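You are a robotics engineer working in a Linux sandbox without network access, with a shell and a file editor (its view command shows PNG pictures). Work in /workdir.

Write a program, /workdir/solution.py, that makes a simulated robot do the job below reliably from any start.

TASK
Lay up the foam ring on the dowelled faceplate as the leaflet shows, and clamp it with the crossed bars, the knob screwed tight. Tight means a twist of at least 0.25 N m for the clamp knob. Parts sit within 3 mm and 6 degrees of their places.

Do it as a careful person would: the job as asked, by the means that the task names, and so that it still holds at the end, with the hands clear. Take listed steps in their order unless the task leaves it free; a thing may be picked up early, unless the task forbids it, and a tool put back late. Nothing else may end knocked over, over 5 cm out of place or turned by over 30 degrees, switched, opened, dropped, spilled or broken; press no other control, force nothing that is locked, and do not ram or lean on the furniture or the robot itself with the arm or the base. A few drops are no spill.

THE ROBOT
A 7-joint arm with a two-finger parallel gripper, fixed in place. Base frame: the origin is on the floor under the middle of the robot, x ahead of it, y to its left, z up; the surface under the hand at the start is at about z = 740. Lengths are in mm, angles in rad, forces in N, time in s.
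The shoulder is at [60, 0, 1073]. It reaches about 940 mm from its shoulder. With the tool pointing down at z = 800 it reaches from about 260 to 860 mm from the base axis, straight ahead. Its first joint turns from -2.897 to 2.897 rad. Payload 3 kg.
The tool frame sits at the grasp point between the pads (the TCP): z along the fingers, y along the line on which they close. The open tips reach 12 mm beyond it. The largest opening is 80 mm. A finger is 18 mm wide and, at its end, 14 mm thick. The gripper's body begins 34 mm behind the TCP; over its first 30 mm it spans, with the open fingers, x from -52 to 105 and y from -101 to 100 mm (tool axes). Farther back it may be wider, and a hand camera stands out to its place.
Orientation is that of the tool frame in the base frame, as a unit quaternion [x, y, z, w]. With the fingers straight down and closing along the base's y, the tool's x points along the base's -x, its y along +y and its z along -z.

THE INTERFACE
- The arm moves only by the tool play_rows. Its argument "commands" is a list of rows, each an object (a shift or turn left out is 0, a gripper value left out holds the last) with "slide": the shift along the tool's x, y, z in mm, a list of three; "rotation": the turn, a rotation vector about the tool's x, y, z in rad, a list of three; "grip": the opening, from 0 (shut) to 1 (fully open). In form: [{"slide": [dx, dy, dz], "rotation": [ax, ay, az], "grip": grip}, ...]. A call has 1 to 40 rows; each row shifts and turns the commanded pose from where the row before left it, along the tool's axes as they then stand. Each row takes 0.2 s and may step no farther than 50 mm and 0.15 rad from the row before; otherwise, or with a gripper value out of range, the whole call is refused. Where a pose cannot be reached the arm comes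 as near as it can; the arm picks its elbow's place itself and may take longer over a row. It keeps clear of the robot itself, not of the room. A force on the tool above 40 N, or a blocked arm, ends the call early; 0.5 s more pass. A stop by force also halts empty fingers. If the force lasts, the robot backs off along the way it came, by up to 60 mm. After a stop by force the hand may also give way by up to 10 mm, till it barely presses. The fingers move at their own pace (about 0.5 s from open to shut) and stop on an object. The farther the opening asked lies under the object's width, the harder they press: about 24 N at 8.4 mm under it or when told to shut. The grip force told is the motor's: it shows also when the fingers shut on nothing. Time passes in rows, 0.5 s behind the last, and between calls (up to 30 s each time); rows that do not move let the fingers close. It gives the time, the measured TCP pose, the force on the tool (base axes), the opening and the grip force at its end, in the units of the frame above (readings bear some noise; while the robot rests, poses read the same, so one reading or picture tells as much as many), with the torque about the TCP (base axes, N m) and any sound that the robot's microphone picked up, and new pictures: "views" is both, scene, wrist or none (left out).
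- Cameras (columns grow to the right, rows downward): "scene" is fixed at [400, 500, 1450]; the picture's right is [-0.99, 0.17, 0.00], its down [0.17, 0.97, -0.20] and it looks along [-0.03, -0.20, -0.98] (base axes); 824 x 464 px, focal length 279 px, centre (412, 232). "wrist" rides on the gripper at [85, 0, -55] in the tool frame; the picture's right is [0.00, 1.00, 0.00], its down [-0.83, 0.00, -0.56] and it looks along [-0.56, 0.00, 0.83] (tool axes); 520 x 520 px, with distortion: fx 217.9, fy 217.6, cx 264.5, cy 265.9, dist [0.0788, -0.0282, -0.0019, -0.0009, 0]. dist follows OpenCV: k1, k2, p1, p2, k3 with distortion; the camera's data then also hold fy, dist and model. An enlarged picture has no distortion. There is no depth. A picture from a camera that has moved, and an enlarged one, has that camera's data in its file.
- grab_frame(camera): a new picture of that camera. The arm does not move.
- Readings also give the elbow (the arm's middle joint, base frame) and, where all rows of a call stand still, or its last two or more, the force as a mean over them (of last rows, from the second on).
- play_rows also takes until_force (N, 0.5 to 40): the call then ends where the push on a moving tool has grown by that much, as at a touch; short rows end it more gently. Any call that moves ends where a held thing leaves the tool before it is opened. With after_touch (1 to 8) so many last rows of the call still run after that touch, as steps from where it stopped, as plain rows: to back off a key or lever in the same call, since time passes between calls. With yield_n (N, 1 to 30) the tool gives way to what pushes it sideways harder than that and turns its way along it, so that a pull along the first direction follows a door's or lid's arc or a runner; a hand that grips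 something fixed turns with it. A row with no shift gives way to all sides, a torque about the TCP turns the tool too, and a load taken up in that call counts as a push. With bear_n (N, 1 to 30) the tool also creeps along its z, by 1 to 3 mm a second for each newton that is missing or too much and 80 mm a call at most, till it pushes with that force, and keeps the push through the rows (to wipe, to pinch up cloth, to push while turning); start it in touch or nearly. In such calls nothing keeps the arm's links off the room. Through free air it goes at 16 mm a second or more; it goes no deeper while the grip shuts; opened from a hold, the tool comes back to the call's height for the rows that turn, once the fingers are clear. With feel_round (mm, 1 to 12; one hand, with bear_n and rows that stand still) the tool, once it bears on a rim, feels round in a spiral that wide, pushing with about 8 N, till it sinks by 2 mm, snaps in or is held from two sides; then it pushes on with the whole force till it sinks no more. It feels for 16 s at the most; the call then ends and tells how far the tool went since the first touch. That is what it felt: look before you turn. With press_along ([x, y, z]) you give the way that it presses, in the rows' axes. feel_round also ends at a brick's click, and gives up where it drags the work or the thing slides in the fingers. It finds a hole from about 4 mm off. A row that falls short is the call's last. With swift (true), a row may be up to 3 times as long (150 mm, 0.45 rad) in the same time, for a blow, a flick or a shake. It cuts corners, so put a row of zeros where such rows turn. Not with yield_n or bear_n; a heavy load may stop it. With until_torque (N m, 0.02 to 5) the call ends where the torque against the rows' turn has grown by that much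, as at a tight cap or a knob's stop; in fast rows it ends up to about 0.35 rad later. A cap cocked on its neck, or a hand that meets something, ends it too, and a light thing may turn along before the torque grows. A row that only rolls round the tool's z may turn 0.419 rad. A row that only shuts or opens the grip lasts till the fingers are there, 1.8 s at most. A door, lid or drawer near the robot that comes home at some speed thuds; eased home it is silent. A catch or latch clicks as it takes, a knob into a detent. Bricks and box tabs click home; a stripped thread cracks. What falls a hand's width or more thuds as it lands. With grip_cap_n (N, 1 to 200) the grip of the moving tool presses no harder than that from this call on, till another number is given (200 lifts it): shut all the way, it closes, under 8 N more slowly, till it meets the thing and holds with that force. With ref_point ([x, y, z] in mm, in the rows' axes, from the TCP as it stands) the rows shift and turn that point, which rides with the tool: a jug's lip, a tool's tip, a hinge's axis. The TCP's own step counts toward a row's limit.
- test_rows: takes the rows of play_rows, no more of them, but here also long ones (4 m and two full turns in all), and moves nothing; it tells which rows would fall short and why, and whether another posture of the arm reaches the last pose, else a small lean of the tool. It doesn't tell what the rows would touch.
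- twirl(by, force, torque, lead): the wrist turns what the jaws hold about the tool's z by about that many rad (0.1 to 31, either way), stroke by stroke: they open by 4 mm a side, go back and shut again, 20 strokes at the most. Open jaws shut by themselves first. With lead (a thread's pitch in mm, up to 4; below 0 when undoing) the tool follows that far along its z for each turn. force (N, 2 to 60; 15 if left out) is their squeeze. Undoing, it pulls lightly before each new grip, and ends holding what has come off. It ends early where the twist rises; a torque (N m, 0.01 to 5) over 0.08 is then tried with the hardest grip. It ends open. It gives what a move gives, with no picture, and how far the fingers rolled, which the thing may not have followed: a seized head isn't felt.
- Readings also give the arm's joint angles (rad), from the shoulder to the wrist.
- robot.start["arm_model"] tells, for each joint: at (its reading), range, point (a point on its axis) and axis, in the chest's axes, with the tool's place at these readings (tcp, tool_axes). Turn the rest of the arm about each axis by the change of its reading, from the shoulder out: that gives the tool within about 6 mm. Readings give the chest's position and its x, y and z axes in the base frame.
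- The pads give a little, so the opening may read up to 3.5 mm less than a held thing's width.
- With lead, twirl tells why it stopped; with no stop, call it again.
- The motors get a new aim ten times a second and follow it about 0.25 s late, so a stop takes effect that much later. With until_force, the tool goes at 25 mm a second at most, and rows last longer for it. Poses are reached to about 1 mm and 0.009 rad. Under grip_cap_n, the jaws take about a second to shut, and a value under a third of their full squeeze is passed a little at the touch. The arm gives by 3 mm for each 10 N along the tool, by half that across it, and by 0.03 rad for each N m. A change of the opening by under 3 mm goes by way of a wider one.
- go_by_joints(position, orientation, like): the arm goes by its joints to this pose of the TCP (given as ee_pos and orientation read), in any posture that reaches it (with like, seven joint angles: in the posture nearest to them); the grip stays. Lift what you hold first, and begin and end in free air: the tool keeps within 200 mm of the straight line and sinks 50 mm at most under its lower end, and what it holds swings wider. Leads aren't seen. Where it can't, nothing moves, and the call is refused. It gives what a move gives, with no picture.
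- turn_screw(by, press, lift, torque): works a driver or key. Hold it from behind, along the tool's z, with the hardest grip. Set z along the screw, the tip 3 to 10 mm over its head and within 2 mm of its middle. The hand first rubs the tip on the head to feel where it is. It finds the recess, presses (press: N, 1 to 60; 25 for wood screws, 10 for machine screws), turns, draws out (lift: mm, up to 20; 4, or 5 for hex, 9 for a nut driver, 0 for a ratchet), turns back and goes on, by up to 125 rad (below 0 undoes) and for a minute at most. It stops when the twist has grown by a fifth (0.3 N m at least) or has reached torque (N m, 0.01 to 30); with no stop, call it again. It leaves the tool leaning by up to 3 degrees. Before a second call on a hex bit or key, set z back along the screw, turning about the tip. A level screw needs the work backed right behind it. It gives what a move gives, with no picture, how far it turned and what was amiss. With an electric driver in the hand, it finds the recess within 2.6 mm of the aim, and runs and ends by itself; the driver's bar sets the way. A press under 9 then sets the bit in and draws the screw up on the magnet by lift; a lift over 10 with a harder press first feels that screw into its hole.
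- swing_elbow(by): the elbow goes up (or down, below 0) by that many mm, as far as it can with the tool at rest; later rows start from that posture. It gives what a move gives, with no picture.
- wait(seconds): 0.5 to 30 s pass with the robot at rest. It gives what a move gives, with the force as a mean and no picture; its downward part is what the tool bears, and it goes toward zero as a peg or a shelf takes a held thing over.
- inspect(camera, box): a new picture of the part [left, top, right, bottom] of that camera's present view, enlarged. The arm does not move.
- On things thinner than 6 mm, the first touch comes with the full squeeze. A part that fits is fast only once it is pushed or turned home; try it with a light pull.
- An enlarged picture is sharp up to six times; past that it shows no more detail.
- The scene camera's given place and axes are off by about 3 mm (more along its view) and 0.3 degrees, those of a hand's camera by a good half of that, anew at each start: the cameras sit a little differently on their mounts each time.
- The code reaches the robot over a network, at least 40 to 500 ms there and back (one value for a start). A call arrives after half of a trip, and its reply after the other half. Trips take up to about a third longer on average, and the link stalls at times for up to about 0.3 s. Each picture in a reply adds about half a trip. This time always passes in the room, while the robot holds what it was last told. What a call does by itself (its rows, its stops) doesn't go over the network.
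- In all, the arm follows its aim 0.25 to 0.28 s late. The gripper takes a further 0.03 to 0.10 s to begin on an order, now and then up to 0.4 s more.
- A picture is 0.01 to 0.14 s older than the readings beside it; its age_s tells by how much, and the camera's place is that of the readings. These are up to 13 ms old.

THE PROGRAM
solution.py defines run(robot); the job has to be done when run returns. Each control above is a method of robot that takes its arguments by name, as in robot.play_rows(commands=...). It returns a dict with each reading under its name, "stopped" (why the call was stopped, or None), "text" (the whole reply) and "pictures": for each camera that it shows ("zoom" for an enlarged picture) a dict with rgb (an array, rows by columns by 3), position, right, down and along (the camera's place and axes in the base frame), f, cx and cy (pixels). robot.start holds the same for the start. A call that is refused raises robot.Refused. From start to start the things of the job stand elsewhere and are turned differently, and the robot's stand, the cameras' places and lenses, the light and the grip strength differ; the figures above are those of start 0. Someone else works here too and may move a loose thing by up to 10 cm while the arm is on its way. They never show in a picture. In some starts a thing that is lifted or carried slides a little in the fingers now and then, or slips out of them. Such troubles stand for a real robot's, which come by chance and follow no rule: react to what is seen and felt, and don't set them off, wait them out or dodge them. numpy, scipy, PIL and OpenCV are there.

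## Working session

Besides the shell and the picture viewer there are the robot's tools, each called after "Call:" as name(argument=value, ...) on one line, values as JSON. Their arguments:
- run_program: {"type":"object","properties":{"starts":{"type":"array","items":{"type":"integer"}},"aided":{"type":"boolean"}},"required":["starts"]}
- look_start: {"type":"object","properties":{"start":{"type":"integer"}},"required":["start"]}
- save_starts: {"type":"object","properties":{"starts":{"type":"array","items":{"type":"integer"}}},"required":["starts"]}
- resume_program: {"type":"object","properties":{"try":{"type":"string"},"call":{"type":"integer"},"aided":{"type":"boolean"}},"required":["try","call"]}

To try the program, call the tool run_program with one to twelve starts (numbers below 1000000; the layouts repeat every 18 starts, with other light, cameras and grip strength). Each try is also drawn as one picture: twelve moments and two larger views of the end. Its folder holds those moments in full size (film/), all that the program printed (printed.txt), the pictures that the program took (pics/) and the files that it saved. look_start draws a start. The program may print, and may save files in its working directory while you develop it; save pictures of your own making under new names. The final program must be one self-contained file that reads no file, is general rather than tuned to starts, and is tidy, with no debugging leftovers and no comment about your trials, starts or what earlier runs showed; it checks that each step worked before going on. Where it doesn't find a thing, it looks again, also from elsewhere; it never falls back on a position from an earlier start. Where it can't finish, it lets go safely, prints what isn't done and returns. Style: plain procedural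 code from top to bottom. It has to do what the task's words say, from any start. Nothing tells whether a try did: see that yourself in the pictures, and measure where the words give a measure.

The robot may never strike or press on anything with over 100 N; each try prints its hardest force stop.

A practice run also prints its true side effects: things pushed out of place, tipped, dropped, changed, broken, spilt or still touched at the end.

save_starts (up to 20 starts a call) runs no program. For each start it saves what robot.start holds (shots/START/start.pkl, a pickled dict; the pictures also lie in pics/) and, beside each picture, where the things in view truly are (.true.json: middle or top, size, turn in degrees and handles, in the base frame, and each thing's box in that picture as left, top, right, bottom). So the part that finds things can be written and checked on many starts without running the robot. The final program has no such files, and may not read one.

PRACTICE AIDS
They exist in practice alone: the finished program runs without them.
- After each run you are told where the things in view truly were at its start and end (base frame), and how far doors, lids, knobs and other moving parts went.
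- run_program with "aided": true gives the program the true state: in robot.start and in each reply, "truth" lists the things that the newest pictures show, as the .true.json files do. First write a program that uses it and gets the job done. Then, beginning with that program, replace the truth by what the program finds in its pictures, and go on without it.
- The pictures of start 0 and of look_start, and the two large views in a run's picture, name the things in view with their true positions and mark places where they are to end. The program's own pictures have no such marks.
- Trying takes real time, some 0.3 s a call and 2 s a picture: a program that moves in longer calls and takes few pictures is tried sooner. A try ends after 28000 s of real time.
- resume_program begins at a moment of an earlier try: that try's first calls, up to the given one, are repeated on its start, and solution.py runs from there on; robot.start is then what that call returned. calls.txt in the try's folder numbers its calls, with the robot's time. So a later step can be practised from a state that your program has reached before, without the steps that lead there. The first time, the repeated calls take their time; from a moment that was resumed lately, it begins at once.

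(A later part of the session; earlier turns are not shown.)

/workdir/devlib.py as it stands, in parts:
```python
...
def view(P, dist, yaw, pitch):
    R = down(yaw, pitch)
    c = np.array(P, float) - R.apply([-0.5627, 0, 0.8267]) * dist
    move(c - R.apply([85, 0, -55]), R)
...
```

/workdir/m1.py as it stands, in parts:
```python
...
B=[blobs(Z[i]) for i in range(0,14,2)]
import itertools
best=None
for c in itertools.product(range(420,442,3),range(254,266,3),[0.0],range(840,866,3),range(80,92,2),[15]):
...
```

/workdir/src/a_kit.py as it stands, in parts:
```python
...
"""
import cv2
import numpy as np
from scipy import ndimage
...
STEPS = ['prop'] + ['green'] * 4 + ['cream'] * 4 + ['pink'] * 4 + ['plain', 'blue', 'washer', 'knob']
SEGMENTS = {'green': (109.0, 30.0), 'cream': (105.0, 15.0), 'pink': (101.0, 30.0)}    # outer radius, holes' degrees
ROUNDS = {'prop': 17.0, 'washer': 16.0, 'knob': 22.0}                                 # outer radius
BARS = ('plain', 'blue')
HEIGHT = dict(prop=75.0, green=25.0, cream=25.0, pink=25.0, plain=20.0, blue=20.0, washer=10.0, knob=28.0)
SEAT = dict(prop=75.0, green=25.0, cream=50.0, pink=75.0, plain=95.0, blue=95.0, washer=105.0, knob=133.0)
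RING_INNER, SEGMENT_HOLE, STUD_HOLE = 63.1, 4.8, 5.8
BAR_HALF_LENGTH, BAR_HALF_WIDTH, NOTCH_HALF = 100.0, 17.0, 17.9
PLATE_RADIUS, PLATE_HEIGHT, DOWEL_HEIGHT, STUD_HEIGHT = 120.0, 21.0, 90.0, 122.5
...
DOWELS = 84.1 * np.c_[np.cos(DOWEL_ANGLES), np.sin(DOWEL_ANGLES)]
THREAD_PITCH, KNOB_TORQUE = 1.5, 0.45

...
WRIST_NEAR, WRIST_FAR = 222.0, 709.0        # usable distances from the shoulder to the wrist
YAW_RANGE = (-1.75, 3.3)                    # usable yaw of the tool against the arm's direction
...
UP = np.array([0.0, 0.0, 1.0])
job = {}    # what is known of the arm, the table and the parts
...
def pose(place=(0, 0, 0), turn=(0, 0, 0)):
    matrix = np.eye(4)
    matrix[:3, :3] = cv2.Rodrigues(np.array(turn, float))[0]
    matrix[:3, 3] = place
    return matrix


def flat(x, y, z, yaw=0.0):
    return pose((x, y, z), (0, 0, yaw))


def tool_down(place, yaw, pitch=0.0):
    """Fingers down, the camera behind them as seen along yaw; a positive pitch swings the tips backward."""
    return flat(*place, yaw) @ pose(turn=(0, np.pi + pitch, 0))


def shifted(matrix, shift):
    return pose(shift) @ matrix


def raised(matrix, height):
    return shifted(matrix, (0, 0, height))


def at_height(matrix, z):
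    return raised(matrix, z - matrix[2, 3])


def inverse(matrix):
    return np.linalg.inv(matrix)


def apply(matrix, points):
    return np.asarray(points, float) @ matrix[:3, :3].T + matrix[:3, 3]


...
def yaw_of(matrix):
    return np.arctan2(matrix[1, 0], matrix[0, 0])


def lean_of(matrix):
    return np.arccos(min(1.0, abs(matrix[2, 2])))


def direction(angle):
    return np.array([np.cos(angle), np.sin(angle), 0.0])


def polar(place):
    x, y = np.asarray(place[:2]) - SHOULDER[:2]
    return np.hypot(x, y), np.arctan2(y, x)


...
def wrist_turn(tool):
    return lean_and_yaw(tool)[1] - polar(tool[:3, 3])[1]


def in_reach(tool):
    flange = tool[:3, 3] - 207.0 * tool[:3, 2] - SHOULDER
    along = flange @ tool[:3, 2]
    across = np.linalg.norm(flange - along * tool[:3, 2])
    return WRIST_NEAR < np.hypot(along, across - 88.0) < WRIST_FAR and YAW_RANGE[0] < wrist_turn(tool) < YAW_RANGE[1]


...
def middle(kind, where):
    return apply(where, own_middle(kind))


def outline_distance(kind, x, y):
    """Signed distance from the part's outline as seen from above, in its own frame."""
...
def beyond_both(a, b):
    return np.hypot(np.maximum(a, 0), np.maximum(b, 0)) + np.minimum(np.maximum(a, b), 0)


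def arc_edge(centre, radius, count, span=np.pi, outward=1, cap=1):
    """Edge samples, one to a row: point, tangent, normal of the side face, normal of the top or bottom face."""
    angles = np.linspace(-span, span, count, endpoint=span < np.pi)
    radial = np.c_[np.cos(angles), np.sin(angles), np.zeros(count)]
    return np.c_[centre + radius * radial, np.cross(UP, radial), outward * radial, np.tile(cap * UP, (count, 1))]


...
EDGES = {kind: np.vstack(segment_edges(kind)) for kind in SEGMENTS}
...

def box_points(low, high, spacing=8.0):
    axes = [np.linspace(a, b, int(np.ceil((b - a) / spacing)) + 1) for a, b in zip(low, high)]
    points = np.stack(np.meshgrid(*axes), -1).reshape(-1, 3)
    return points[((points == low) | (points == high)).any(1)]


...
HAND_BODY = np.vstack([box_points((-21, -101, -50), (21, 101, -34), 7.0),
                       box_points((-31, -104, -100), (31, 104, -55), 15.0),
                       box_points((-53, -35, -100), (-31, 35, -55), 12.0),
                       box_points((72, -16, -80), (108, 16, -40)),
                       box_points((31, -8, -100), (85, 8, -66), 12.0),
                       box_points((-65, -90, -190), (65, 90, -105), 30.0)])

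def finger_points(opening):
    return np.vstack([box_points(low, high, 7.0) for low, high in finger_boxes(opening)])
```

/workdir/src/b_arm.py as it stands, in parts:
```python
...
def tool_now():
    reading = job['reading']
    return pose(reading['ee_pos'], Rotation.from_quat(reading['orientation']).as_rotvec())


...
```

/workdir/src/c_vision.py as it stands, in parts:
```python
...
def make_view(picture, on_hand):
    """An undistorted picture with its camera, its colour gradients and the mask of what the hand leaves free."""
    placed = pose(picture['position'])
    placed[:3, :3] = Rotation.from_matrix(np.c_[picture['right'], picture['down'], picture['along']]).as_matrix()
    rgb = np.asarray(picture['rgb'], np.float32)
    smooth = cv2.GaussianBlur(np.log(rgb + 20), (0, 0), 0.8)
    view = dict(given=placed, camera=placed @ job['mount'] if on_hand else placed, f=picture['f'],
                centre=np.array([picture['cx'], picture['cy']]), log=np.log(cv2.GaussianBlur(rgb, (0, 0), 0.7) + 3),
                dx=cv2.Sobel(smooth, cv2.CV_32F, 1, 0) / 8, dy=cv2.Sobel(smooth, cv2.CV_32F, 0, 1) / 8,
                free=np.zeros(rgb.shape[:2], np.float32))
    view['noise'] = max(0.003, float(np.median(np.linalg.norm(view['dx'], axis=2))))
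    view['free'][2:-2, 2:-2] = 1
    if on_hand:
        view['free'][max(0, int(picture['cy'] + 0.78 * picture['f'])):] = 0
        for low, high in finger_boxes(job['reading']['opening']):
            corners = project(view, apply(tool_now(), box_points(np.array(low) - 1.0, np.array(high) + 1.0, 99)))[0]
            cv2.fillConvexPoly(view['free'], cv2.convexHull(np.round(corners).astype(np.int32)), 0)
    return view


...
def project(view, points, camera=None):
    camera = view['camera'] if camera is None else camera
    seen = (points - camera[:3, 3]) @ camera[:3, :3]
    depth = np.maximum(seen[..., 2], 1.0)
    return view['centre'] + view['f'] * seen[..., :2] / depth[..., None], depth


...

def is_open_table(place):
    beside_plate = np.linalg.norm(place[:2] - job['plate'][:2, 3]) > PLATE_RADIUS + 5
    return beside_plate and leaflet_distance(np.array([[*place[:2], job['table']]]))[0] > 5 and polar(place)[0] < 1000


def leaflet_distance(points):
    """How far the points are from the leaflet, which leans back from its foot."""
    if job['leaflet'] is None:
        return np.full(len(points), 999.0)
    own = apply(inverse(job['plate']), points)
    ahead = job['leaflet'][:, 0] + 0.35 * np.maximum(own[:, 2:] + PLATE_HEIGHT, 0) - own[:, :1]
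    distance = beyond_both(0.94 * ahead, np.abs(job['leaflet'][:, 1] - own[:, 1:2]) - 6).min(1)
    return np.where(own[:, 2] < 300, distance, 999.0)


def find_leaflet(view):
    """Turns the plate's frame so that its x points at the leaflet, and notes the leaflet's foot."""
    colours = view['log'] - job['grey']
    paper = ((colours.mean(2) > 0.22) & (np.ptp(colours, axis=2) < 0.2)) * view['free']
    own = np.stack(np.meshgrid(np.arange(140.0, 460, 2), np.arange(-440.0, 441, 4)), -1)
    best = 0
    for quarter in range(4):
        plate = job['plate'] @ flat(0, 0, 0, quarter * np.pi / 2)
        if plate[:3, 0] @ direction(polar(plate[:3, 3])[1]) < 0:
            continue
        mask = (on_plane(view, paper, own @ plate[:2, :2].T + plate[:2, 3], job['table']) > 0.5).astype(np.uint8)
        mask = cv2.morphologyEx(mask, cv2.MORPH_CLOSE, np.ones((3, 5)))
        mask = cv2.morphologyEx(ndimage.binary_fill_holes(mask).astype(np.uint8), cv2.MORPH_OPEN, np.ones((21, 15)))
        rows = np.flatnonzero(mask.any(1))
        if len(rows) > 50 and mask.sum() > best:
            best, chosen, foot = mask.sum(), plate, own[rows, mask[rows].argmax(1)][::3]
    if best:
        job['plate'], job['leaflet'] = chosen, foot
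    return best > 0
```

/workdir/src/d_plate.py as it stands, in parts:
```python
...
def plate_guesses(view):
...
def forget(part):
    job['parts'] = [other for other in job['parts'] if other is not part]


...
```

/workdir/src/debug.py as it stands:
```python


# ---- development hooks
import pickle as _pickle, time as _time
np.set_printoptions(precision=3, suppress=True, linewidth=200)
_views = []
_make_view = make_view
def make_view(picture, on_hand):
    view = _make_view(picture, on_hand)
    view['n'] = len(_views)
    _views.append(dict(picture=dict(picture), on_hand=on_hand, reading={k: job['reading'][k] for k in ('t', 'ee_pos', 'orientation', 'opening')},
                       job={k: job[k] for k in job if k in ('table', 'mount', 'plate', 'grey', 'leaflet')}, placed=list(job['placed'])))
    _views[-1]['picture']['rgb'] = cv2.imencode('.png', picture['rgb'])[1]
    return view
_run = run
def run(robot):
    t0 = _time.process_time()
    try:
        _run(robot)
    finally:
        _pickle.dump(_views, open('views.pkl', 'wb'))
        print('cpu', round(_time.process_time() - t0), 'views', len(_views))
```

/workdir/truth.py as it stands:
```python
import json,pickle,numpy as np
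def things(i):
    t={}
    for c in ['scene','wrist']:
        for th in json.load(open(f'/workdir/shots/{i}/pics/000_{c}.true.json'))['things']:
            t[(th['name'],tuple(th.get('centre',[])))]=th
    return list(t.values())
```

```bash
cd /workdir; cat > vw.py <<'E'
import pickle,sys,cv2,numpy as np
def load(run):
    v=pickle.load(open(f'/workdir/runs/{run}/views.pkl','rb'))
    for x in v: x['picture']['rgb']=cv2.imdecode(x['picture']['rgb'],1)
    return v
def sheet(ims,out,n=4,size=400):
    ims=[cv2.resize(i,(size,size*i.shape[0]//i.shape[1]),interpolation=cv2.INTER_AREA) for i in ims]
    W=np.zeros((size*((len(ims)+n-1)//n),size*n,3),np.uint8)
    for j,i in enumerate(ims): W[(j//n)*size:(j//n)*size+i.shape[0],(j%n)*size:(j%n+1)*size]=i
    cv2.imwrite(out,W[...,::-1])
if __name__=='__main__':
    v=load(sys.argv[1]); idx=[int(a) for a in sys.argv[4:]] or range(len(v))
    ims=[]
    for i in idx:
        im=v[i]['picture']['rgb'].copy(); cv2.putText(im,str(i),(5,30),0,1,(255,0,0),2); ims.append(im)
    sheet(ims,'/workdir/pics/v.png',int(sys.argv[2]),int(sys.argv[3]))
E
python3 -c "
import vw
for x in vw.load('010_start7'): print(x['picture']['rgb'].shape, x['picture']['f'], x['picture']['cx'], x['picture']['cy'], x['reading'])
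"; python3 vw.py 010_start7 3 400; python3 -c "
import truth
for t in truth.things(3): print(t)" | cut -c1-250 | tail -8
```

```text
(464, 824, 3) 307.8 412.0 232.0 {'t': 0.0, 'ee_pos': [558.0, -26.0, 1052.6], 'orientation': [0.0, 1.0, 0.0, 0.0], 'opening': 79.9}
(520, 520, 3) 527.7 261.9 350.2 {'t': 3.5, 'ee_pos': [462.3, 295.2, 981.0], 'orientation': [-0.301, 0.921, -0.078, -0.234], 'opening': 79.9}
(520, 520, 3) 458.9 257.6 409.1 {'t': 7.3, 'ee_pos': [405.6, 271.2, 992.2], 'orientation': [0.333, 0.943, -0.001, 0.002], 'opening': 79.9}
(520, 520, 3) 427.7 260.4 427.0 {'t': 13.0, 'ee_pos': [435.3, 216.1, 985.7], 'orientation': [0.819, -0.566, -0.082, -0.057], 'opening': 79.9}
(520, 520, 3) 442.1 263.3 407.1 {'t': 17.1, 'ee_pos': [436.4, 262.6, 992.2], 'orientation': [0.982, 0.191, -0.002, -0.001], 'opening': 79.9}
(520, 520, 3) 468.3 254.4 383.8 {'t': 22.5, 'ee_pos': [423.1, 267.7, 993.3], 'orientation': [-0.573, 0.816, -0.042, -0.061], 'opening': 79.9}
(520, 520, 3) 214.9 264.6 264.6 {'t': 25.4, 'ee_pos': [479.6, 243.3, 1090.4], 'orientation': [-0.257, 0.961, -0.028, -0.095], 'opening': 79.9}
(520, 520, 3) 214.9 264.6 264.6 {'t': 32.3, 'ee_pos': [435.6, 545.2, 1088.4], 'orientation': [-0.463, 0.88, -0.048, -0.089], 'opening': 79.9}
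(520, 520, 3) 214.9 264.6 264.6 {'t': 41.1, 'ee_pos': [475.8, -126.3, 1091.0], 'orientation': [0.15, 0.983, 0.016, -0.101], 'opening': 79.9}
{'name': 'pink foam segment', 'centre': [343.0, 819.0, 752.0], 'size': [142.0, 56.0, 25.0], 'yaw': 2.0, 'tilt': 0, 'foot_top_z': [740.0, 765.0], 'box': [486, 176, 547, 270]}
{'name': 'pink foam segment', 'centre': [496.0, 487.0, 752.0], 'size': [142.0, 56.0, 25.0], 'yaw': -5.0, 'tilt': 0, 'foot_top_z': [740.0, 765.0], 'box': [274, 268, 307, 331]}
{'name': 'pink foam segment', 'centre': [308.0, 17.0, 752.0], 'size': [142.0, 56.0, 25.0], 'yaw': 158.0, 'tilt': 0, 'foot_top_z': [740.0, 765.0], 'box': [-20, 219, -6, 238]}
{'name': 'pink foam segment', 'centre': [537.0, -50.0, 752.0], 'size': [142.0, 56.0, 25.0], 'yaw': -174.0, 'tilt': 0, 'foot_top_z': [740.0, 765.0], 'box': [-19, 286, 44, 347]}
{'name': 'centre prop', 'centre': [605.0, 492.0, 777.0], 'size': [34.0, 34.0, 75.0], 'yaw': -3.0, 'tilt': 0, 'foot_top_z': [740.0, 815.0], 'box': [282, 328, 302, 371]}
{'name': 'plain clamp bar', 'centre': [473.0, 727.0, 750.0], 'size': [200.0, 34.0, 20.0], 'yaw': -1.0, 'tilt': 0, 'foot_top_z': [740.0, 760.0], 'box': [393, 241, 469, 334]}
{'name': 'blue clamp bar', 'centre': [336.0, -113.0, 750.0], 'size': [200.0, 34.0, 20.0], 'yaw': 0.0, 'tilt': 0, 'foot_top_z': [740.0, 760.0]}
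{'name': 'thick washer', 'centre': [575.0, 381.0, 745.0], 'size': [32.0, 32.0, 10.0], 'yaw': -171.0, 'tilt': 0, 'foot_top_z': [740.0, 750.0], 'box': [230, 319, 246, 333]}
```

View /workdir/pics/v.png

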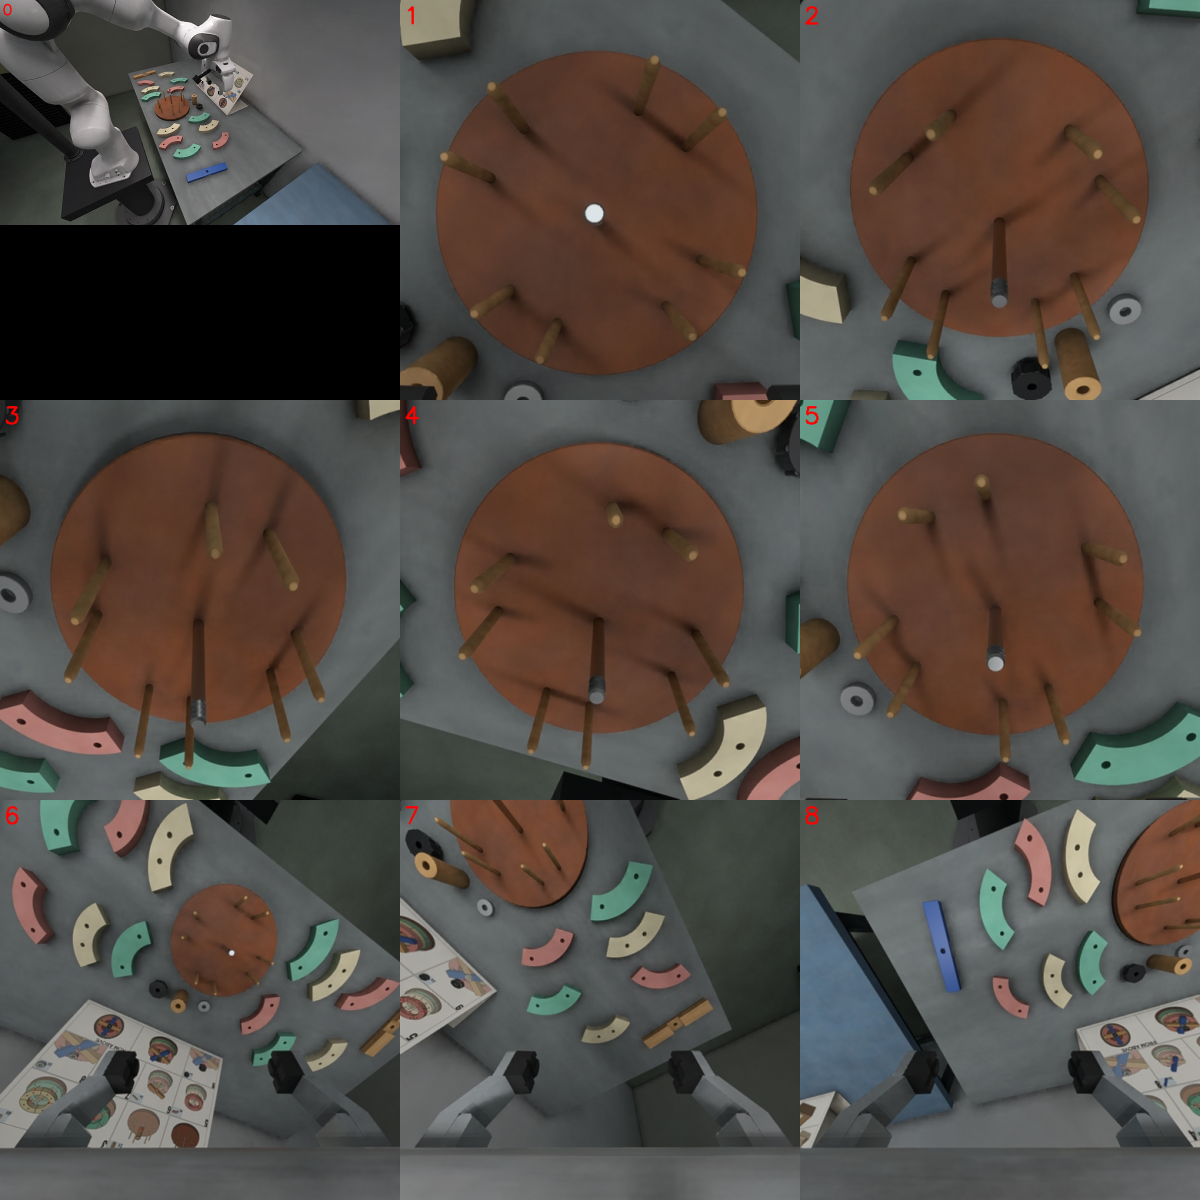

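```bash
cd /workdir; python3 - <<'E'
import re
s=open('src/c_vision.py').read()
a=s.index('def leaflet_distance'); b=s.index('def find_leaflet')
s=s[:a]+'''def leaflet_distance(points):
    """How far the points are from the leaflet, which leans back from its foot."""
    if job['leaflet'] is None:
        return np.full(len(points), 999.0)
    ahead, side, up = apply(inverse(job['leaflet']), points).T
    return beyond_both(0.94 * (0.35 * np.maximum(up, 0) - ahead), np.maximum(np.abs(side) - 290, up - 290))


'''+s[b:]
s=s.replace('''            best, chosen, foot = mask.sum(), plate, own[rows, mask[rows].argmax(1)][::3]
    if best:
        job['plate'], job['leaflet'] = chosen, foot
''','''            best, chosen, foot = mask.sum(), plate, np.percentile(own[rows, mask[rows].argmax(1), 0], 10)
    if best:
        job['plate'], job['leaflet'] = chosen, chosen @ flat(foot, 0, -PLATE_HEIGHT)
''')
open('src/c_vision.py','w').write(s)
E
cat > src/e_plan.py <<'E'
# ---------------------------------------------------------------- planning

def solid_distance(kind, where, points):
    x, y, z = apply(inverse(where), points).T
    return beyond_both(outline_distance(kind, x, y), np.maximum(z, -z - HEIGHT[kind]))


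def placed_parts():
    return [(kind, job['plate'] @ seat) for kind, seat in job['placed']]


def clearance(points, ignored=None):
    """The least distance of the points from the plate, what is on it, the leaflet and the loose parts."""
    x, y, z = apply(inverse(job['plate']), points).T
    radius = np.hypot(x, y)
    stacked = max([0.0] + [SEAT[kind] for kind, _ in job['placed'] if kind not in ROUNDS])
    drums = ((PLATE_RADIUS, 0.0), (109.0, stacked), (89.0, DOWEL_HEIGHT), (16.0, STUD_HEIGHT))
    least = min([beyond_both(radius - r, z - top).min() for r, top in drums] + [leaflet_distance(points).min()])
    low = points[points[:, 2] < job['table'] + 100]
    for part in job['parts']:
        if part is not ignored and len(low) and np.linalg.norm(middle(part['kind'], part['pose']) - low.mean(0)) < 280:
            least = min(least, solid_distance(part['kind'], part['pose'], low).min())
    return least


def hand_clearance(tool, opening, part):
    body = apply(tool, HAND_BODY)
    return min(clearance(body) - 2, body[:, 2].min() - job['table'] - 8, clearance(apply(tool, finger_points(opening)), part))


def grip_width(kind):
    return SEGMENTS[kind][0] - RING_INNER + 0.6 if kind in SEGMENTS else 2 * ROUNDS.get(kind, BAR_HALF_WIDTH)


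def grasps(kind):
    """The ways to hold the part, as (awkwardness, the tool's pose in the part's frame)."""
    z = GRASP_HEIGHT[kind]
    if kind in SEGMENTS:
        radius = (SEGMENTS[kind][0] + RING_INNER - 0.6) / 2
        holds = [(2 * angle ** 2 / 0.3, radius * direction(angle) + z * UP, angle + side * np.pi / 2)
                 for angle in np.linspace(-0.56, 0.56, 9) for side in (-1, 1)]
    elif kind in BARS:
        holds = [(abs(offset - 42) / 20, offset * direction(yaw) + z * UP, yaw)
                 for offset in (37, 42, 49, 56) for yaw in (0, np.pi)]
    else:
        holds = [(0.0, z * UP, yaw) for yaw in np.arange(24) * np.pi / 12]
    pitches = (0.0,) if kind == 'knob' else (0.0, -0.1, 0.1) if kind == 'washer' else PITCHES
    return [(cost + 8 * abs(pitch), tool_down(place, yaw, pitch)) for cost, place, yaw in holds for pitch in pitches]


def free_seats(kind, where):
    """The poses, in the plate's frame, in which this part may be laid; a round one as it is turned now."""
    if kind in SEGMENTS:
        turns = np.arange(4) * np.pi / 2 + (0 if kind == 'cream' else np.pi / 4)
        seats = [flat(0, 0, SEAT[kind], turn) for turn in turns]
        return [seat for seat in seats if not any(np.allclose(seat, taken) for _, taken in job['placed'])]
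    if kind in BARS:
        return [flat(0, 0, SEAT[kind], turn + (kind == 'plain') * np.pi / 2) for turn in (0, np.pi)]
    return [flat(0, 0, SEAT[kind], turn) for turn in np.arange(8) * np.pi / 4 + yaw_of(inverse(job['plate']) @ where)]


def seat_for(kind, where, grasp):
    """The free seat that the arm reaches most easily with this grasp, or None."""
    best, least = None, np.inf
    for seat in free_seats(kind, where):
        tool = job['plate'] @ seat @ grasp
        strain = abs(wrist_turn(tool) - np.mean(YAW_RANGE))
        if strain < least and all(in_reach(at_height(tool, job['plate'][2, 3] + z)) for z in (90, 190)):
            best, least = seat, strain
    return best


def plan_pick(part, where=None):
    """The best grasp of the part that the arm reaches, there and at a seat, with the hand clear: (cost, grasp)."""
    kind, where = part['kind'], part['pose'] if where is None else where
    best = (np.inf, None)
    for cost, grasp in sorted(grasps(kind), key=lambda option: option[0]):
        tool = where @ grasp
        if cost >= best[0]:
            break
        spare = 15.0 * part['failures']
        if in_reach(tool, spare) and in_reach(raised(tool, 140), spare) and seat_for(kind, where, grasp) is not None:
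            room = hand_clearance(tool, grip_width(kind) + APPROACH_GAP, part)
            cost += 0.3 * max(0.0, 14 - room) + 0.5 * (not in_reach(tool, spare + 15))
            if room > 3.5 and cost < best[0]:
                best = (cost, grasp)
    return best


def slide_is_free(part, shift):
    """Tells whether the part can slide by this shift, clear of all else and within the stretch of the table in use."""
    outline = apply(part['pose'], EDGES[part['kind']][::3, :3])
    swept = np.vstack([outline + share * shift for share in np.linspace(0, 1, 8)])
    room = min(8.0, clearance(outline, part) - 0.5)
    end = middle(part['kind'], part['pose']) + shift
    return clearance(swept, part) > room and cv2.pointPolygonTest(job['stretch'], tuple(end[:2]), True) > 15


def press_points(kind):
    if kind in SEGMENTS:
        return [(SEGMENTS[kind][0] + RING_INNER) / 2 * direction(angle) for angle in (0, -0.35, 0.35)]
    return [offset * direction(0) for offset in ((-32, 32, -60, 60) if kind in BARS else (0,))]


def plan_press(part, shift):
    """The pose in which the shut fingers' tips rest on the part and can draw it along by this shift, or None."""
    for lean in (0.0, 0.2, -0.2, 0.4, -0.4, 0.6, -0.6, 0.8):
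        for point in apply(part['pose'], press_points(part['kind'])):
            azimuth = polar(point)[1]
            tool = tool_down(point, azimuth + np.pi, lean) if lean > 0 else tool_down(point, azimuth, -lean)
            tool = tool @ pose((9.0 * (lean != 0), 0, -12))
            ways = [shifted(tool, share * shift) for share in (0, 0.5, 1)]
            spare = 5 + 15.0 * part['failures']
            if (all(in_reach(way, spare) and in_reach(raised(way, 140), spare) for way in ways)
                    and all(hand_clearance(way, 0.0, part) > 4 for way in ways)):
                return tool
    return None


def plan_slide(part):
    """A shift that brings the part to where it can be picked, with the pose for pressing on it, or None."""
    best, least = None, np.inf
    for distance in (25, 45, 70, 100, 140):
        for angle in np.arange(16) * np.pi / 8:
            shift = distance * direction(angle)
            if distance / 30 < least and slide_is_free(part, shift):
                cost = plan_pick(part, shifted(part['pose'], shift))[0] + distance / 30
                tool = plan_press(part, shift) if cost < least else None
                if tool is not None:
                    best, least = (shift, tool), cost
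    return best


E
python3 - <<'E'
s=open('/workdir/src/a_kit.py').read()
s=s.replace('''THREAD_PITCH, KNOB_TORQUE''','''GRASP_HEIGHT = dict(prop=-7.0, green=-3.0, cream=-3.0, pink=-3.0, plain=-2.0, blue=-2.0, washer=3.5, knob=-6.0)
PITCHES = (0.0, -0.12, 0.12, -0.25, 0.25, 0.4)
APPROACH_GAP = 13.0
THREAD_PITCH, KNOB_TORQUE''')
s=s.replace('''def in_reach(tool):''','''def in_reach(tool, spare=0.0):''')
s=s.replace('''    return WRIST_NEAR < np.hypot(along, across - 88.0) < WRIST_FAR and YAW_RANGE[0] < wrist_turn(tool) < YAW_RANGE[1]''','''    return (WRIST_NEAR + spare < np.hypot(along, across - 88.0) < WRIST_FAR - spare
            and YAW_RANGE[0] + spare / 100 < wrist_turn(tool) < YAW_RANGE[1] - spare / 100)''')
s=s.replace('''def finger_points(opening):''','''@functools.cache
def finger_points(opening):''').replace('import cv2\n','import functools\n\nimport cv2\n',1)
open('/workdir/src/a_kit.py','w').write(s)
E
python3 -c "
import truth
for i in range(18): print(i,[ (t['name'],t.get('centre'),t.get('yaw')) for t in truth.things(i) if 'segment' not in t['name'] and 'bar' not in t['name']])" | cut -c1-260
```

```text
0 [('centre prop', [673.0, 355.0, 777.0], -169.0), ('thick washer', [584.0, 148.0, 745.0], -115.0)]
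1 [('centre prop', [494.0, 632.0, 777.0], 64.0), ('thick washer', [449.0, 581.0, 745.0], -96.0)]
2 [('centre prop', [671.0, -287.0, 777.0], -141.0), ('thick washer', [486.0, -531.0, 745.0], 17.0)]
3 [('centre prop', [605.0, 492.0, 777.0], -3.0), ('thick washer', [575.0, 381.0, 745.0], -171.0)]
4 [('centre prop', [661.0, 237.0, 777.0], -92.0), ('thick washer', [712.0, 93.0, 745.0], -18.0)]
5 [('centre prop', [703.0, 213.0, 777.0], 162.0), ('thick washer', [711.0, 105.0, 745.0], -112.0)]
6 [('centre prop', [542.0, -306.0, 777.0], 137.0), ('thick washer', [619.0, -242.0, 745.0], -20.0)]
7 [('centre prop', [578.0, 233.0, 777.0], 5.0), ('thick washer', [575.0, 299.0, 745.0], 86.0)]
8 [('centre prop', [590.0, 333.0, 777.0], -64.0), ('thick washer', [640.0, 128.0, 745.0], 84.0)]
9 [('centre prop', [636.0, 472.0, 777.0], -124.0), ('thick washer', [553.0, 583.0, 745.0], 36.0)]
10 [('centre prop', [413.0, 723.0, 777.0], 83.0), ('thick washer', [534.0, 561.0, 745.0], 37.0)]
11 [('centre prop', [627.0, -197.0, 777.0], -17.0), ('thick washer', [554.0, -318.0, 745.0], -137.0)]
12 [('centre prop', [413.0, -650.0, 777.0], 174.0), ('thick washer', [397.0, -583.0, 745.0], 106.0)]
13 [('centre prop', [335.0, 744.0, 777.0], 88.0), ('thick washer', [432.0, 539.0, 745.0], -174.0)]
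14 [('centre prop', [674.0, 1.0, 777.0], 117.0), ('thick washer', [602.0, 201.0, 745.0], -126.0)]
15 [('centre prop', [586.0, 349.0, 777.0], -179.0), ('thick washer', [616.0, 291.0, 745.0], -129.0)]
16 [('centre prop', [724.0, -97.0, 777.0], -138.0), ('thick washer', [636.0, -176.0, 745.0], 134.0)]
17 [('centre prop', [577.0, 454.0, 777.0], -36.0), ('thick washer', [405.0, 676.0, 745.0], -148.0)]
```

```bash
cd /workdir; cat > mk.sh <<'E'
cd /workdir/src; cat a_kit.py b_arm.py c_vision.py d_plate.py e_plan.py > ../lib.py
[ -f f_act.py ] && cat f_act.py >> ../lib.py
cat ../lib.py debug.py > ../solution.py
E
sh mk.sh; cat > layouts.py <<'E'
import pickle,truth,numpy as np
from lib import *
out=[]
K={'green':'green','cream':'cream','pink':'pink','centre':'prop','plain':'plain','blue':'blue','thick':'washer'}
for i in range(18):
    st=pickle.load(open(f'shots/{i}/start.pkl','rb'))
    job.update(table=740.,mount=np.eye(4),leaflet=None,parts=[],placed=[],reading=st)
    g=plate_guesses(make_view(st['pictures']['scene'],False))[0]
    parts=[]
    for t in truth.things(i):
        k=K.get(t['name'].split()[0])
        if k is None: continue
        c=t['centre']; y=np.radians(t['yaw'])
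        if k in SEGMENTS: p=flat(c[0],c[1],765,y+np.pi/2)@pose((-(RING_INNER*0.7071+SEGMENTS[k][0])/2,0,0))
        else: p=flat(c[0],c[1],740+HEIGHT[k],y)
        parts.append((k,p))
    P=np.array([middle(k,p)[:2] for k,p in parts if k in SEGMENTS]); u=np.linalg.svd(P-P.mean(0))[2][1]
    pr=[p for k,p in parts if k=='prop'][0]
    if u@(pr[:2,3]-g[:2,3])<0:u=-u
    yaw=np.round(np.arctan2(u[1],u[0])/(np.pi/4))*np.pi/4
    out.append((flat(*g[:3,3],yaw),parts)); print(i,g[:2,3],np.degrees(yaw),len(parts))
pickle.dump(out,open('layouts.pkl','wb'))
E
python3 layouts.py; cat > simplan.py <<'E'
import pickle,sys,time,numpy as np
from lib import *
L=pickle.load(open('layouts.pkl','rb'))
def sim(plate,parts):
    job.update(table=740.,plate=plate,leaflet=plate@flat(275,0,-21),placed=[],parts=[dict(kind=k,pose=p,failures=0) for k,p in parts])
    pts=np.vstack([apply(p,EDGES[k][:,:3]) for k,p in parts]+[apply(plate,EDGES['rim'][:,:3])])
    job['stretch']=cv2.convexHull(pts[:,:2].astype(np.float32))
    log=[]
    for kind in STEPS:
        c=[p for p in job['parts'] if p['kind']==kind]
        if not c: log.append('?'+kind); continue
        plans=[(plan_pick(p),p) for p in c]
        ok=[x for x in plans if x[0][1] is not None]
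        if not ok:
            p=c[0]; s=plan_slide(p)
            if s is None: log.append(f'FAIL {kind} r={polar(middle(kind,p["pose"]))[0]:.0f}'); forget(p); continue
            log.append(f'slide {kind} r={polar(middle(kind,p["pose"]))[0]:.0f} d={np.linalg.norm(s[0]):.0f} lean={lean_of(s[1]):.1f}')
            p['pose']=shifted(p['pose'],s[0]); ok=[(plan_pick(p),p)]
        (cost,g),p=max(ok,key=lambda x:(round(lean_of(x[0][1]),2),-x[0][0]))
        if cost>2.5: log.append(f'{kind} c={cost:.1f} l={lean_of(g):.2f} room={hand_clearance(p["pose"]@g,grip_width(kind)+13,p):.0f}')
        job['placed'].append((kind,seat_for(kind,p['pose'],g))); forget(p)
    return log
if __name__=='__main__':
  for i,(plate,parts) in enumerate(L):
    t=time.time(); log=sim(plate,parts); print(i,f'{time.time()-t:.0f}s','; '.join(log))
E
python3 simplan.py
```

```text
0 [420. 258.] -0.0 16
1 [360. 444.] 45.0 16
2 [ 516. -156.] -45.0 16
3 [366. 306.] 0.0 16
4 [462. 258.] -0.0 16
5 [468. 216.] 0.0 16
6 [ 438. -150.] -45.0 16
7 [414. 258.] 0.0 16
8 [420. 312.] -0.0 16
9 [504. 288.] 45.0 16
10 [432. 372.] 45.0 16
11 [ 480. -114.] -45.0 16
12 [ 312. -420.] -90.0 16
13 [360. 384.] 45.0 16
14 [420. 270.] 0.0 16
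15 [426. 258.] 0.0 16
16 [546. -42.] -45.0 16
17 [432. 294.] 45.0 16
0 15s cream c=2.6 l=0.12 room=22; slide cream r=313 d=45 lean=0.2; cream c=5.5 l=0.12 room=6; slide plain r=863 d=70 lean=0.4; ?knob
1 20s FAIL cream r=475; washer c=3.5 l=0.10 room=5; ?knob
2 14s slide cream r=357 d=45 lean=0.2; slide pink r=861 d=70 lean=0.4; washer c=2.9 l=0.10 room=7; ?knob
3 11s cream c=3.2 l=0.00 room=10; FAIL cream r=288; slide pink r=869 d=100 lean=0.6; plain c=4.1 l=0.40 room=19; ?knob
4 14s slide cream r=885 d=100 lean=0.6; slide cream r=342 d=45 lean=0.2; slide washer r=659 d=25 lean=0.8; ?knob
5 11s slide green r=517 d=70 lean=0.6; cream c=2.6 l=0.12 room=26; cream c=5.8 l=0.12 room=5; pink c=2.6 l=0.25 room=17; pink c=5.2 l=0.25 room=10; washer c=3.7 l=0.10 room=4; ?knob
6 13s green c=3.0 l=0.25 room=15; slide pink r=682 d=70 lean=0.8; washer c=3.0 l=0.10 room=7; ?knob
7 11s cream c=4.6 l=0.25 room=23; slide cream r=279 d=140 lean=0.2; slide plain r=848 d=45 lean=0.4; washer c=2.9 l=0.10 room=7; ?knob
8 2s green c=7.1 l=0.40 room=5; cream c=4.2 l=0.40 room=18; cream c=3.2 l=0.12 room=14; slide plain r=881 d=100 lean=0.6; ?knob
9 9s FAIL cream r=543; pink c=2.6 l=0.12 room=26; slide blue r=861 d=100 lean=0.6; washer c=3.7 l=0.10 room=4; ?knob
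10 11s FAIL cream r=536; washer c=3.0 l=0.10 room=7; ?knob
11 4s green c=4.9 l=0.00 room=5; cream c=5.1 l=0.12 room=4; slide plain r=846 d=70 lean=0.4; ?knob
12 2s pink c=5.8 l=0.40 room=18; ?knob
13 15s FAIL cream r=435; pink c=4.7 l=0.40 room=13; washer c=2.9 l=0.10 room=7; ?knob
14 3s cream c=5.8 l=0.40 room=20; ?knob
15 26s cream c=3.7 l=0.25 room=23; slide cream r=308 d=70 lean=0.2; FAIL washer r=628; ?knob
16 19s cream c=3.6 l=0.12 room=22; slide cream r=349 d=45 lean=0.2; slide plain r=877 d=100 lean=0.6; FAIL washer r=602; ?knob
17 17s FAIL cream r=473; slide washer r=759 d=25 lean=0.8; ?knob
```

```bash
cd /workdir; python3 - <<'E'
s=open('src/a_kit.py').read()
a=s.index('def box_points')
s=s[:a]+'''def face_points(kind):
    """Points all over the part's top face and along its edges."""
    x, y = np.mgrid[-120:121:8, -120:121:8].reshape(2, -1)
    inside = outline_distance(kind, x, y) < 0
    return np.vstack([np.c_[x, y, 0 * x][inside], EDGES[kind][:, :3]])


POINTS = {kind: face_points(kind) for kind in EDGES if kind in HEIGHT}
PINS = [(x, y, 4.0, DOWEL_HEIGHT) for x, y in DOWELS] + [(0.0, 0.0, 5.0, STUD_HEIGHT)]
POINTS['plate'] = np.vstack([face_points('rim')] + [arc_edge((x, y, z), radius, 8)[:, :3] for x, y, radius, top in PINS
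                                                     for z in np.linspace(10, top, 12)])
POINTS['leaflet'] = np.array([(0.42 * up, side, up) for up in range(0, 290, 10) for side in range(-290, 291, 10)])

# Boxes round the hand, in the tool's frame: body, its swell, the box at its back, camera, bracket, wrist.
HAND_BOXES = [((-22, -103, -100), (22, 103, -34)), ((-32, -70, -100), (32, 70, -50)), ((-53, -35, -100), (0, 35, -55)),
              ((72, -16, -80), (108, 16, -40)), ((0, -8, -100), (85, 8, -66)), ((-65, -90, -190), (65, 90, -105))]


def finger_boxes(opening):
    boxes = []
    for inner, outer, near, far in ((0, 14, -8, 12), (4, 21, -21, -8), (4, 27, -34, -21)):
        inner, outer = inner + opening / 2, outer + opening / 2
        boxes += [((-9, inner, near), (9, outer, far)), ((-9, -outer, near), (9, -inner, far))]
    return boxes


def corners(low, high):
    return np.array(list(itertools.product(*zip(low, high))), float)


'''
s=s.replace('import functools\n','import itertools\n')
open('src/a_kit.py','w').write(s)
s=open('src/c_vision.py').read()
s=s.replace('''            corners = project(view, apply(tool_now(), box_points(np.array(low) - 1.0, np.array(high) + 1.0, 99)))[0]
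            cv2.fillConvexPoly(view['free'], cv2.convexHull(np.round(corners).astype(np.int32)), 0)''','''            pixels = project(view, apply(tool_now(), corners(np.subtract(low, 1), np.add(high, 1))))[0]
            cv2.fillConvexPoly(view['free'], cv2.convexHull(np.round(pixels).astype(np.int32)), 0)''')
a=s.index('def is_open_table'); b=s.index('def find_leaflet')
s=s[:a]+'''def is_open_table(place):
    ahead, side, _ = (-99, 0, 0) if job['leaflet'] is None else apply(inverse(job['leaflet']), place)
    beside_plate = np.linalg.norm(place[:2] - job['plate'][:2, 3]) > PLATE_RADIUS + 5
    return beside_plate and (ahead < 0 or abs(side) > 380) and polar(place)[0] < 1000


'''+s[b:]
open('src/c_vision.py','w').write(s)
s=open('src/e_plan.py').read()
a=s.index('def clearance'); b=s.index('def grip_width')
s=s[:a]+'''def obstacles(part, where):
    """Points on everything else near the part: the plate, what is on it, the leaflet and the loose parts."""
    things = [(other['kind'], other['pose']) for other in job['parts'] if other is not part]
    things += placed_parts() + [('plate', job['plate']), ('leaflet', job['leaflet'])]
    points = np.vstack([apply(other, POINTS[kind]) for kind, other in things])
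    return points[np.linalg.norm(points - middle(part['kind'], where), axis=1) < 260]


def hand_clearance(tool, opening, points):
    own = apply(inverse(tool), points)
    own = own[(np.abs(own - (25, 0, -80)) < (110, 130, 130)).all(1)]
    least = min(apply(tool, corners(*box))[:, 2].min() for box in HAND_BOXES) - job['table'] - 6
    for low, high in HAND_BOXES + finger_boxes(opening):
        outside = np.maximum(np.maximum(low - own, own - high), 0)
        least = min(least, np.sqrt((outside ** 2).sum(1).min(initial=1e4)))
    return least


'''+s[b:]
s=s.replace('''    best = (np.inf, None)
    for cost''','''    best, points = (np.inf, None), obstacles(part, where)
    for cost''').replace("APPROACH_GAP, part)","APPROACH_GAP, points)")
a=s.index('def slide_is_free'); b=s.index('def press_points')
s=s[:a]+'''def slide_is_free(part, shift):
    """Tells whether the part can slide by this shift, clear of all else and within the stretch of the table in use."""
    kind, points = part['kind'], obstacles(part, shifted(part['pose'], shift / 2))
    rooms = [solid_distance(kind, shifted(part['pose'], share * shift), points).min(initial=99)
             for share in np.linspace(0, 1, 6)]
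    end = middle(kind, part['pose']) + shift
    return min(rooms) > min(6.0, rooms[0] - 0.5) and cv2.pointPolygonTest(job['stretch'], tuple(end[:2]), True) > 15


'''+s[b:]
a=s.index('def plan_press'); b=s.index('def plan_slide')
s=s[:a]+'''def plan_press(part, shift):
    """The pose in which the shut fingers' tips rest on the part and can draw it along by this shift, or None."""
    points, spare = obstacles(part, shifted(part['pose'], shift / 2)), 5 + 15.0 * part['failures']
    for lean in (0.0, 0.2, 0.4, 0.6, 0.8):
        for point in apply(part['pose'], press_points(part['kind'])):
            for turn in np.array([0, 6, 1, -1, 5, 7, 2, -2, 4, 3, -3]) * np.pi / 6:
                tool = tool_down(point, polar(point)[1] + turn, lean) @ pose((9.0 * (lean > 0), 0, -12))
                ways = [shifted(tool, share * shift) for share in (0, 0.5, 1)]
                if (all(in_reach(way, spare) and in_reach(raised(way, 140), spare) for way in ways)
                        and all(hand_clearance(way, 0.0, points) > 7 for way in ways)):
                    return tool
    return None


'''+s[b:]
s=s.replace("(25, 45, 70, 100, 140)","(15, 28, 45, 70, 100, 140)")
open('src/e_plan.py','w').write(s)
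s=open('simplan.py').read()
s=s.replace("+13,p)","+13,obstacles(p,p[\"pose\"]))").replace("flat(275","flat(285")
s=s.replace("key=lambda x:(round(lean_of(x[0][1]),2),-x[0][0])","key=lambda x:x[0][0]")
open('simplan.py','w').write(s)
E
sh mk.sh; python3 simplan.py
```

```text
0 1s cream c=2.6 l=0.12 room=24; cream c=3.1 l=0.00 room=5; slide plain r=863 d=70 lean=0.4; ?knob
1 1s cream c=2.8 l=0.00 room=6; ?knob
2 1s slide pink r=861 d=70 lean=0.4; ?knob
3 1s cream c=3.1 l=0.00 room=11; slide pink r=869 d=100 lean=0.6; plain c=4.1 l=0.40 room=35; ?knob
4 2s slide cream r=885 d=100 lean=0.6; ?knob
5 1s cream c=2.6 l=0.12 room=43; pink c=3.1 l=0.12 room=16; pink c=2.6 l=0.25 room=17; ?knob
6 2s green c=3.0 l=0.25 room=15; pink c=6.8 l=0.40 room=4; ?knob
7 2s cream c=4.6 l=0.25 room=30; cream c=4.7 l=0.00 room=5; slide plain r=848 d=45 lean=0.4; ?knob
8 1s cream c=4.2 l=0.40 room=22; slide plain r=881 d=100 lean=0.6; ?knob
9 1s cream c=3.9 l=0.12 room=5; pink c=2.6 l=0.12 room=33; slide blue r=861 d=100 lean=0.6; ?knob
10 1s ?knob
11 1s slide plain r=846 d=70 lean=0.4; ?knob
12 1s pink c=5.8 l=0.40 room=18; ?knob
13 1s pink c=2.5 l=0.25 room=14; ?knob
14 1s cream c=5.8 l=0.40 room=23; ?knob
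15 1s cream c=3.7 l=0.25 room=28; ?knob
16 2s cream c=3.6 l=0.12 room=24; slide plain r=877 d=100 lean=0.6; ?knob
17 1s cream c=3.3 l=0.12 room=7; ?knob
```

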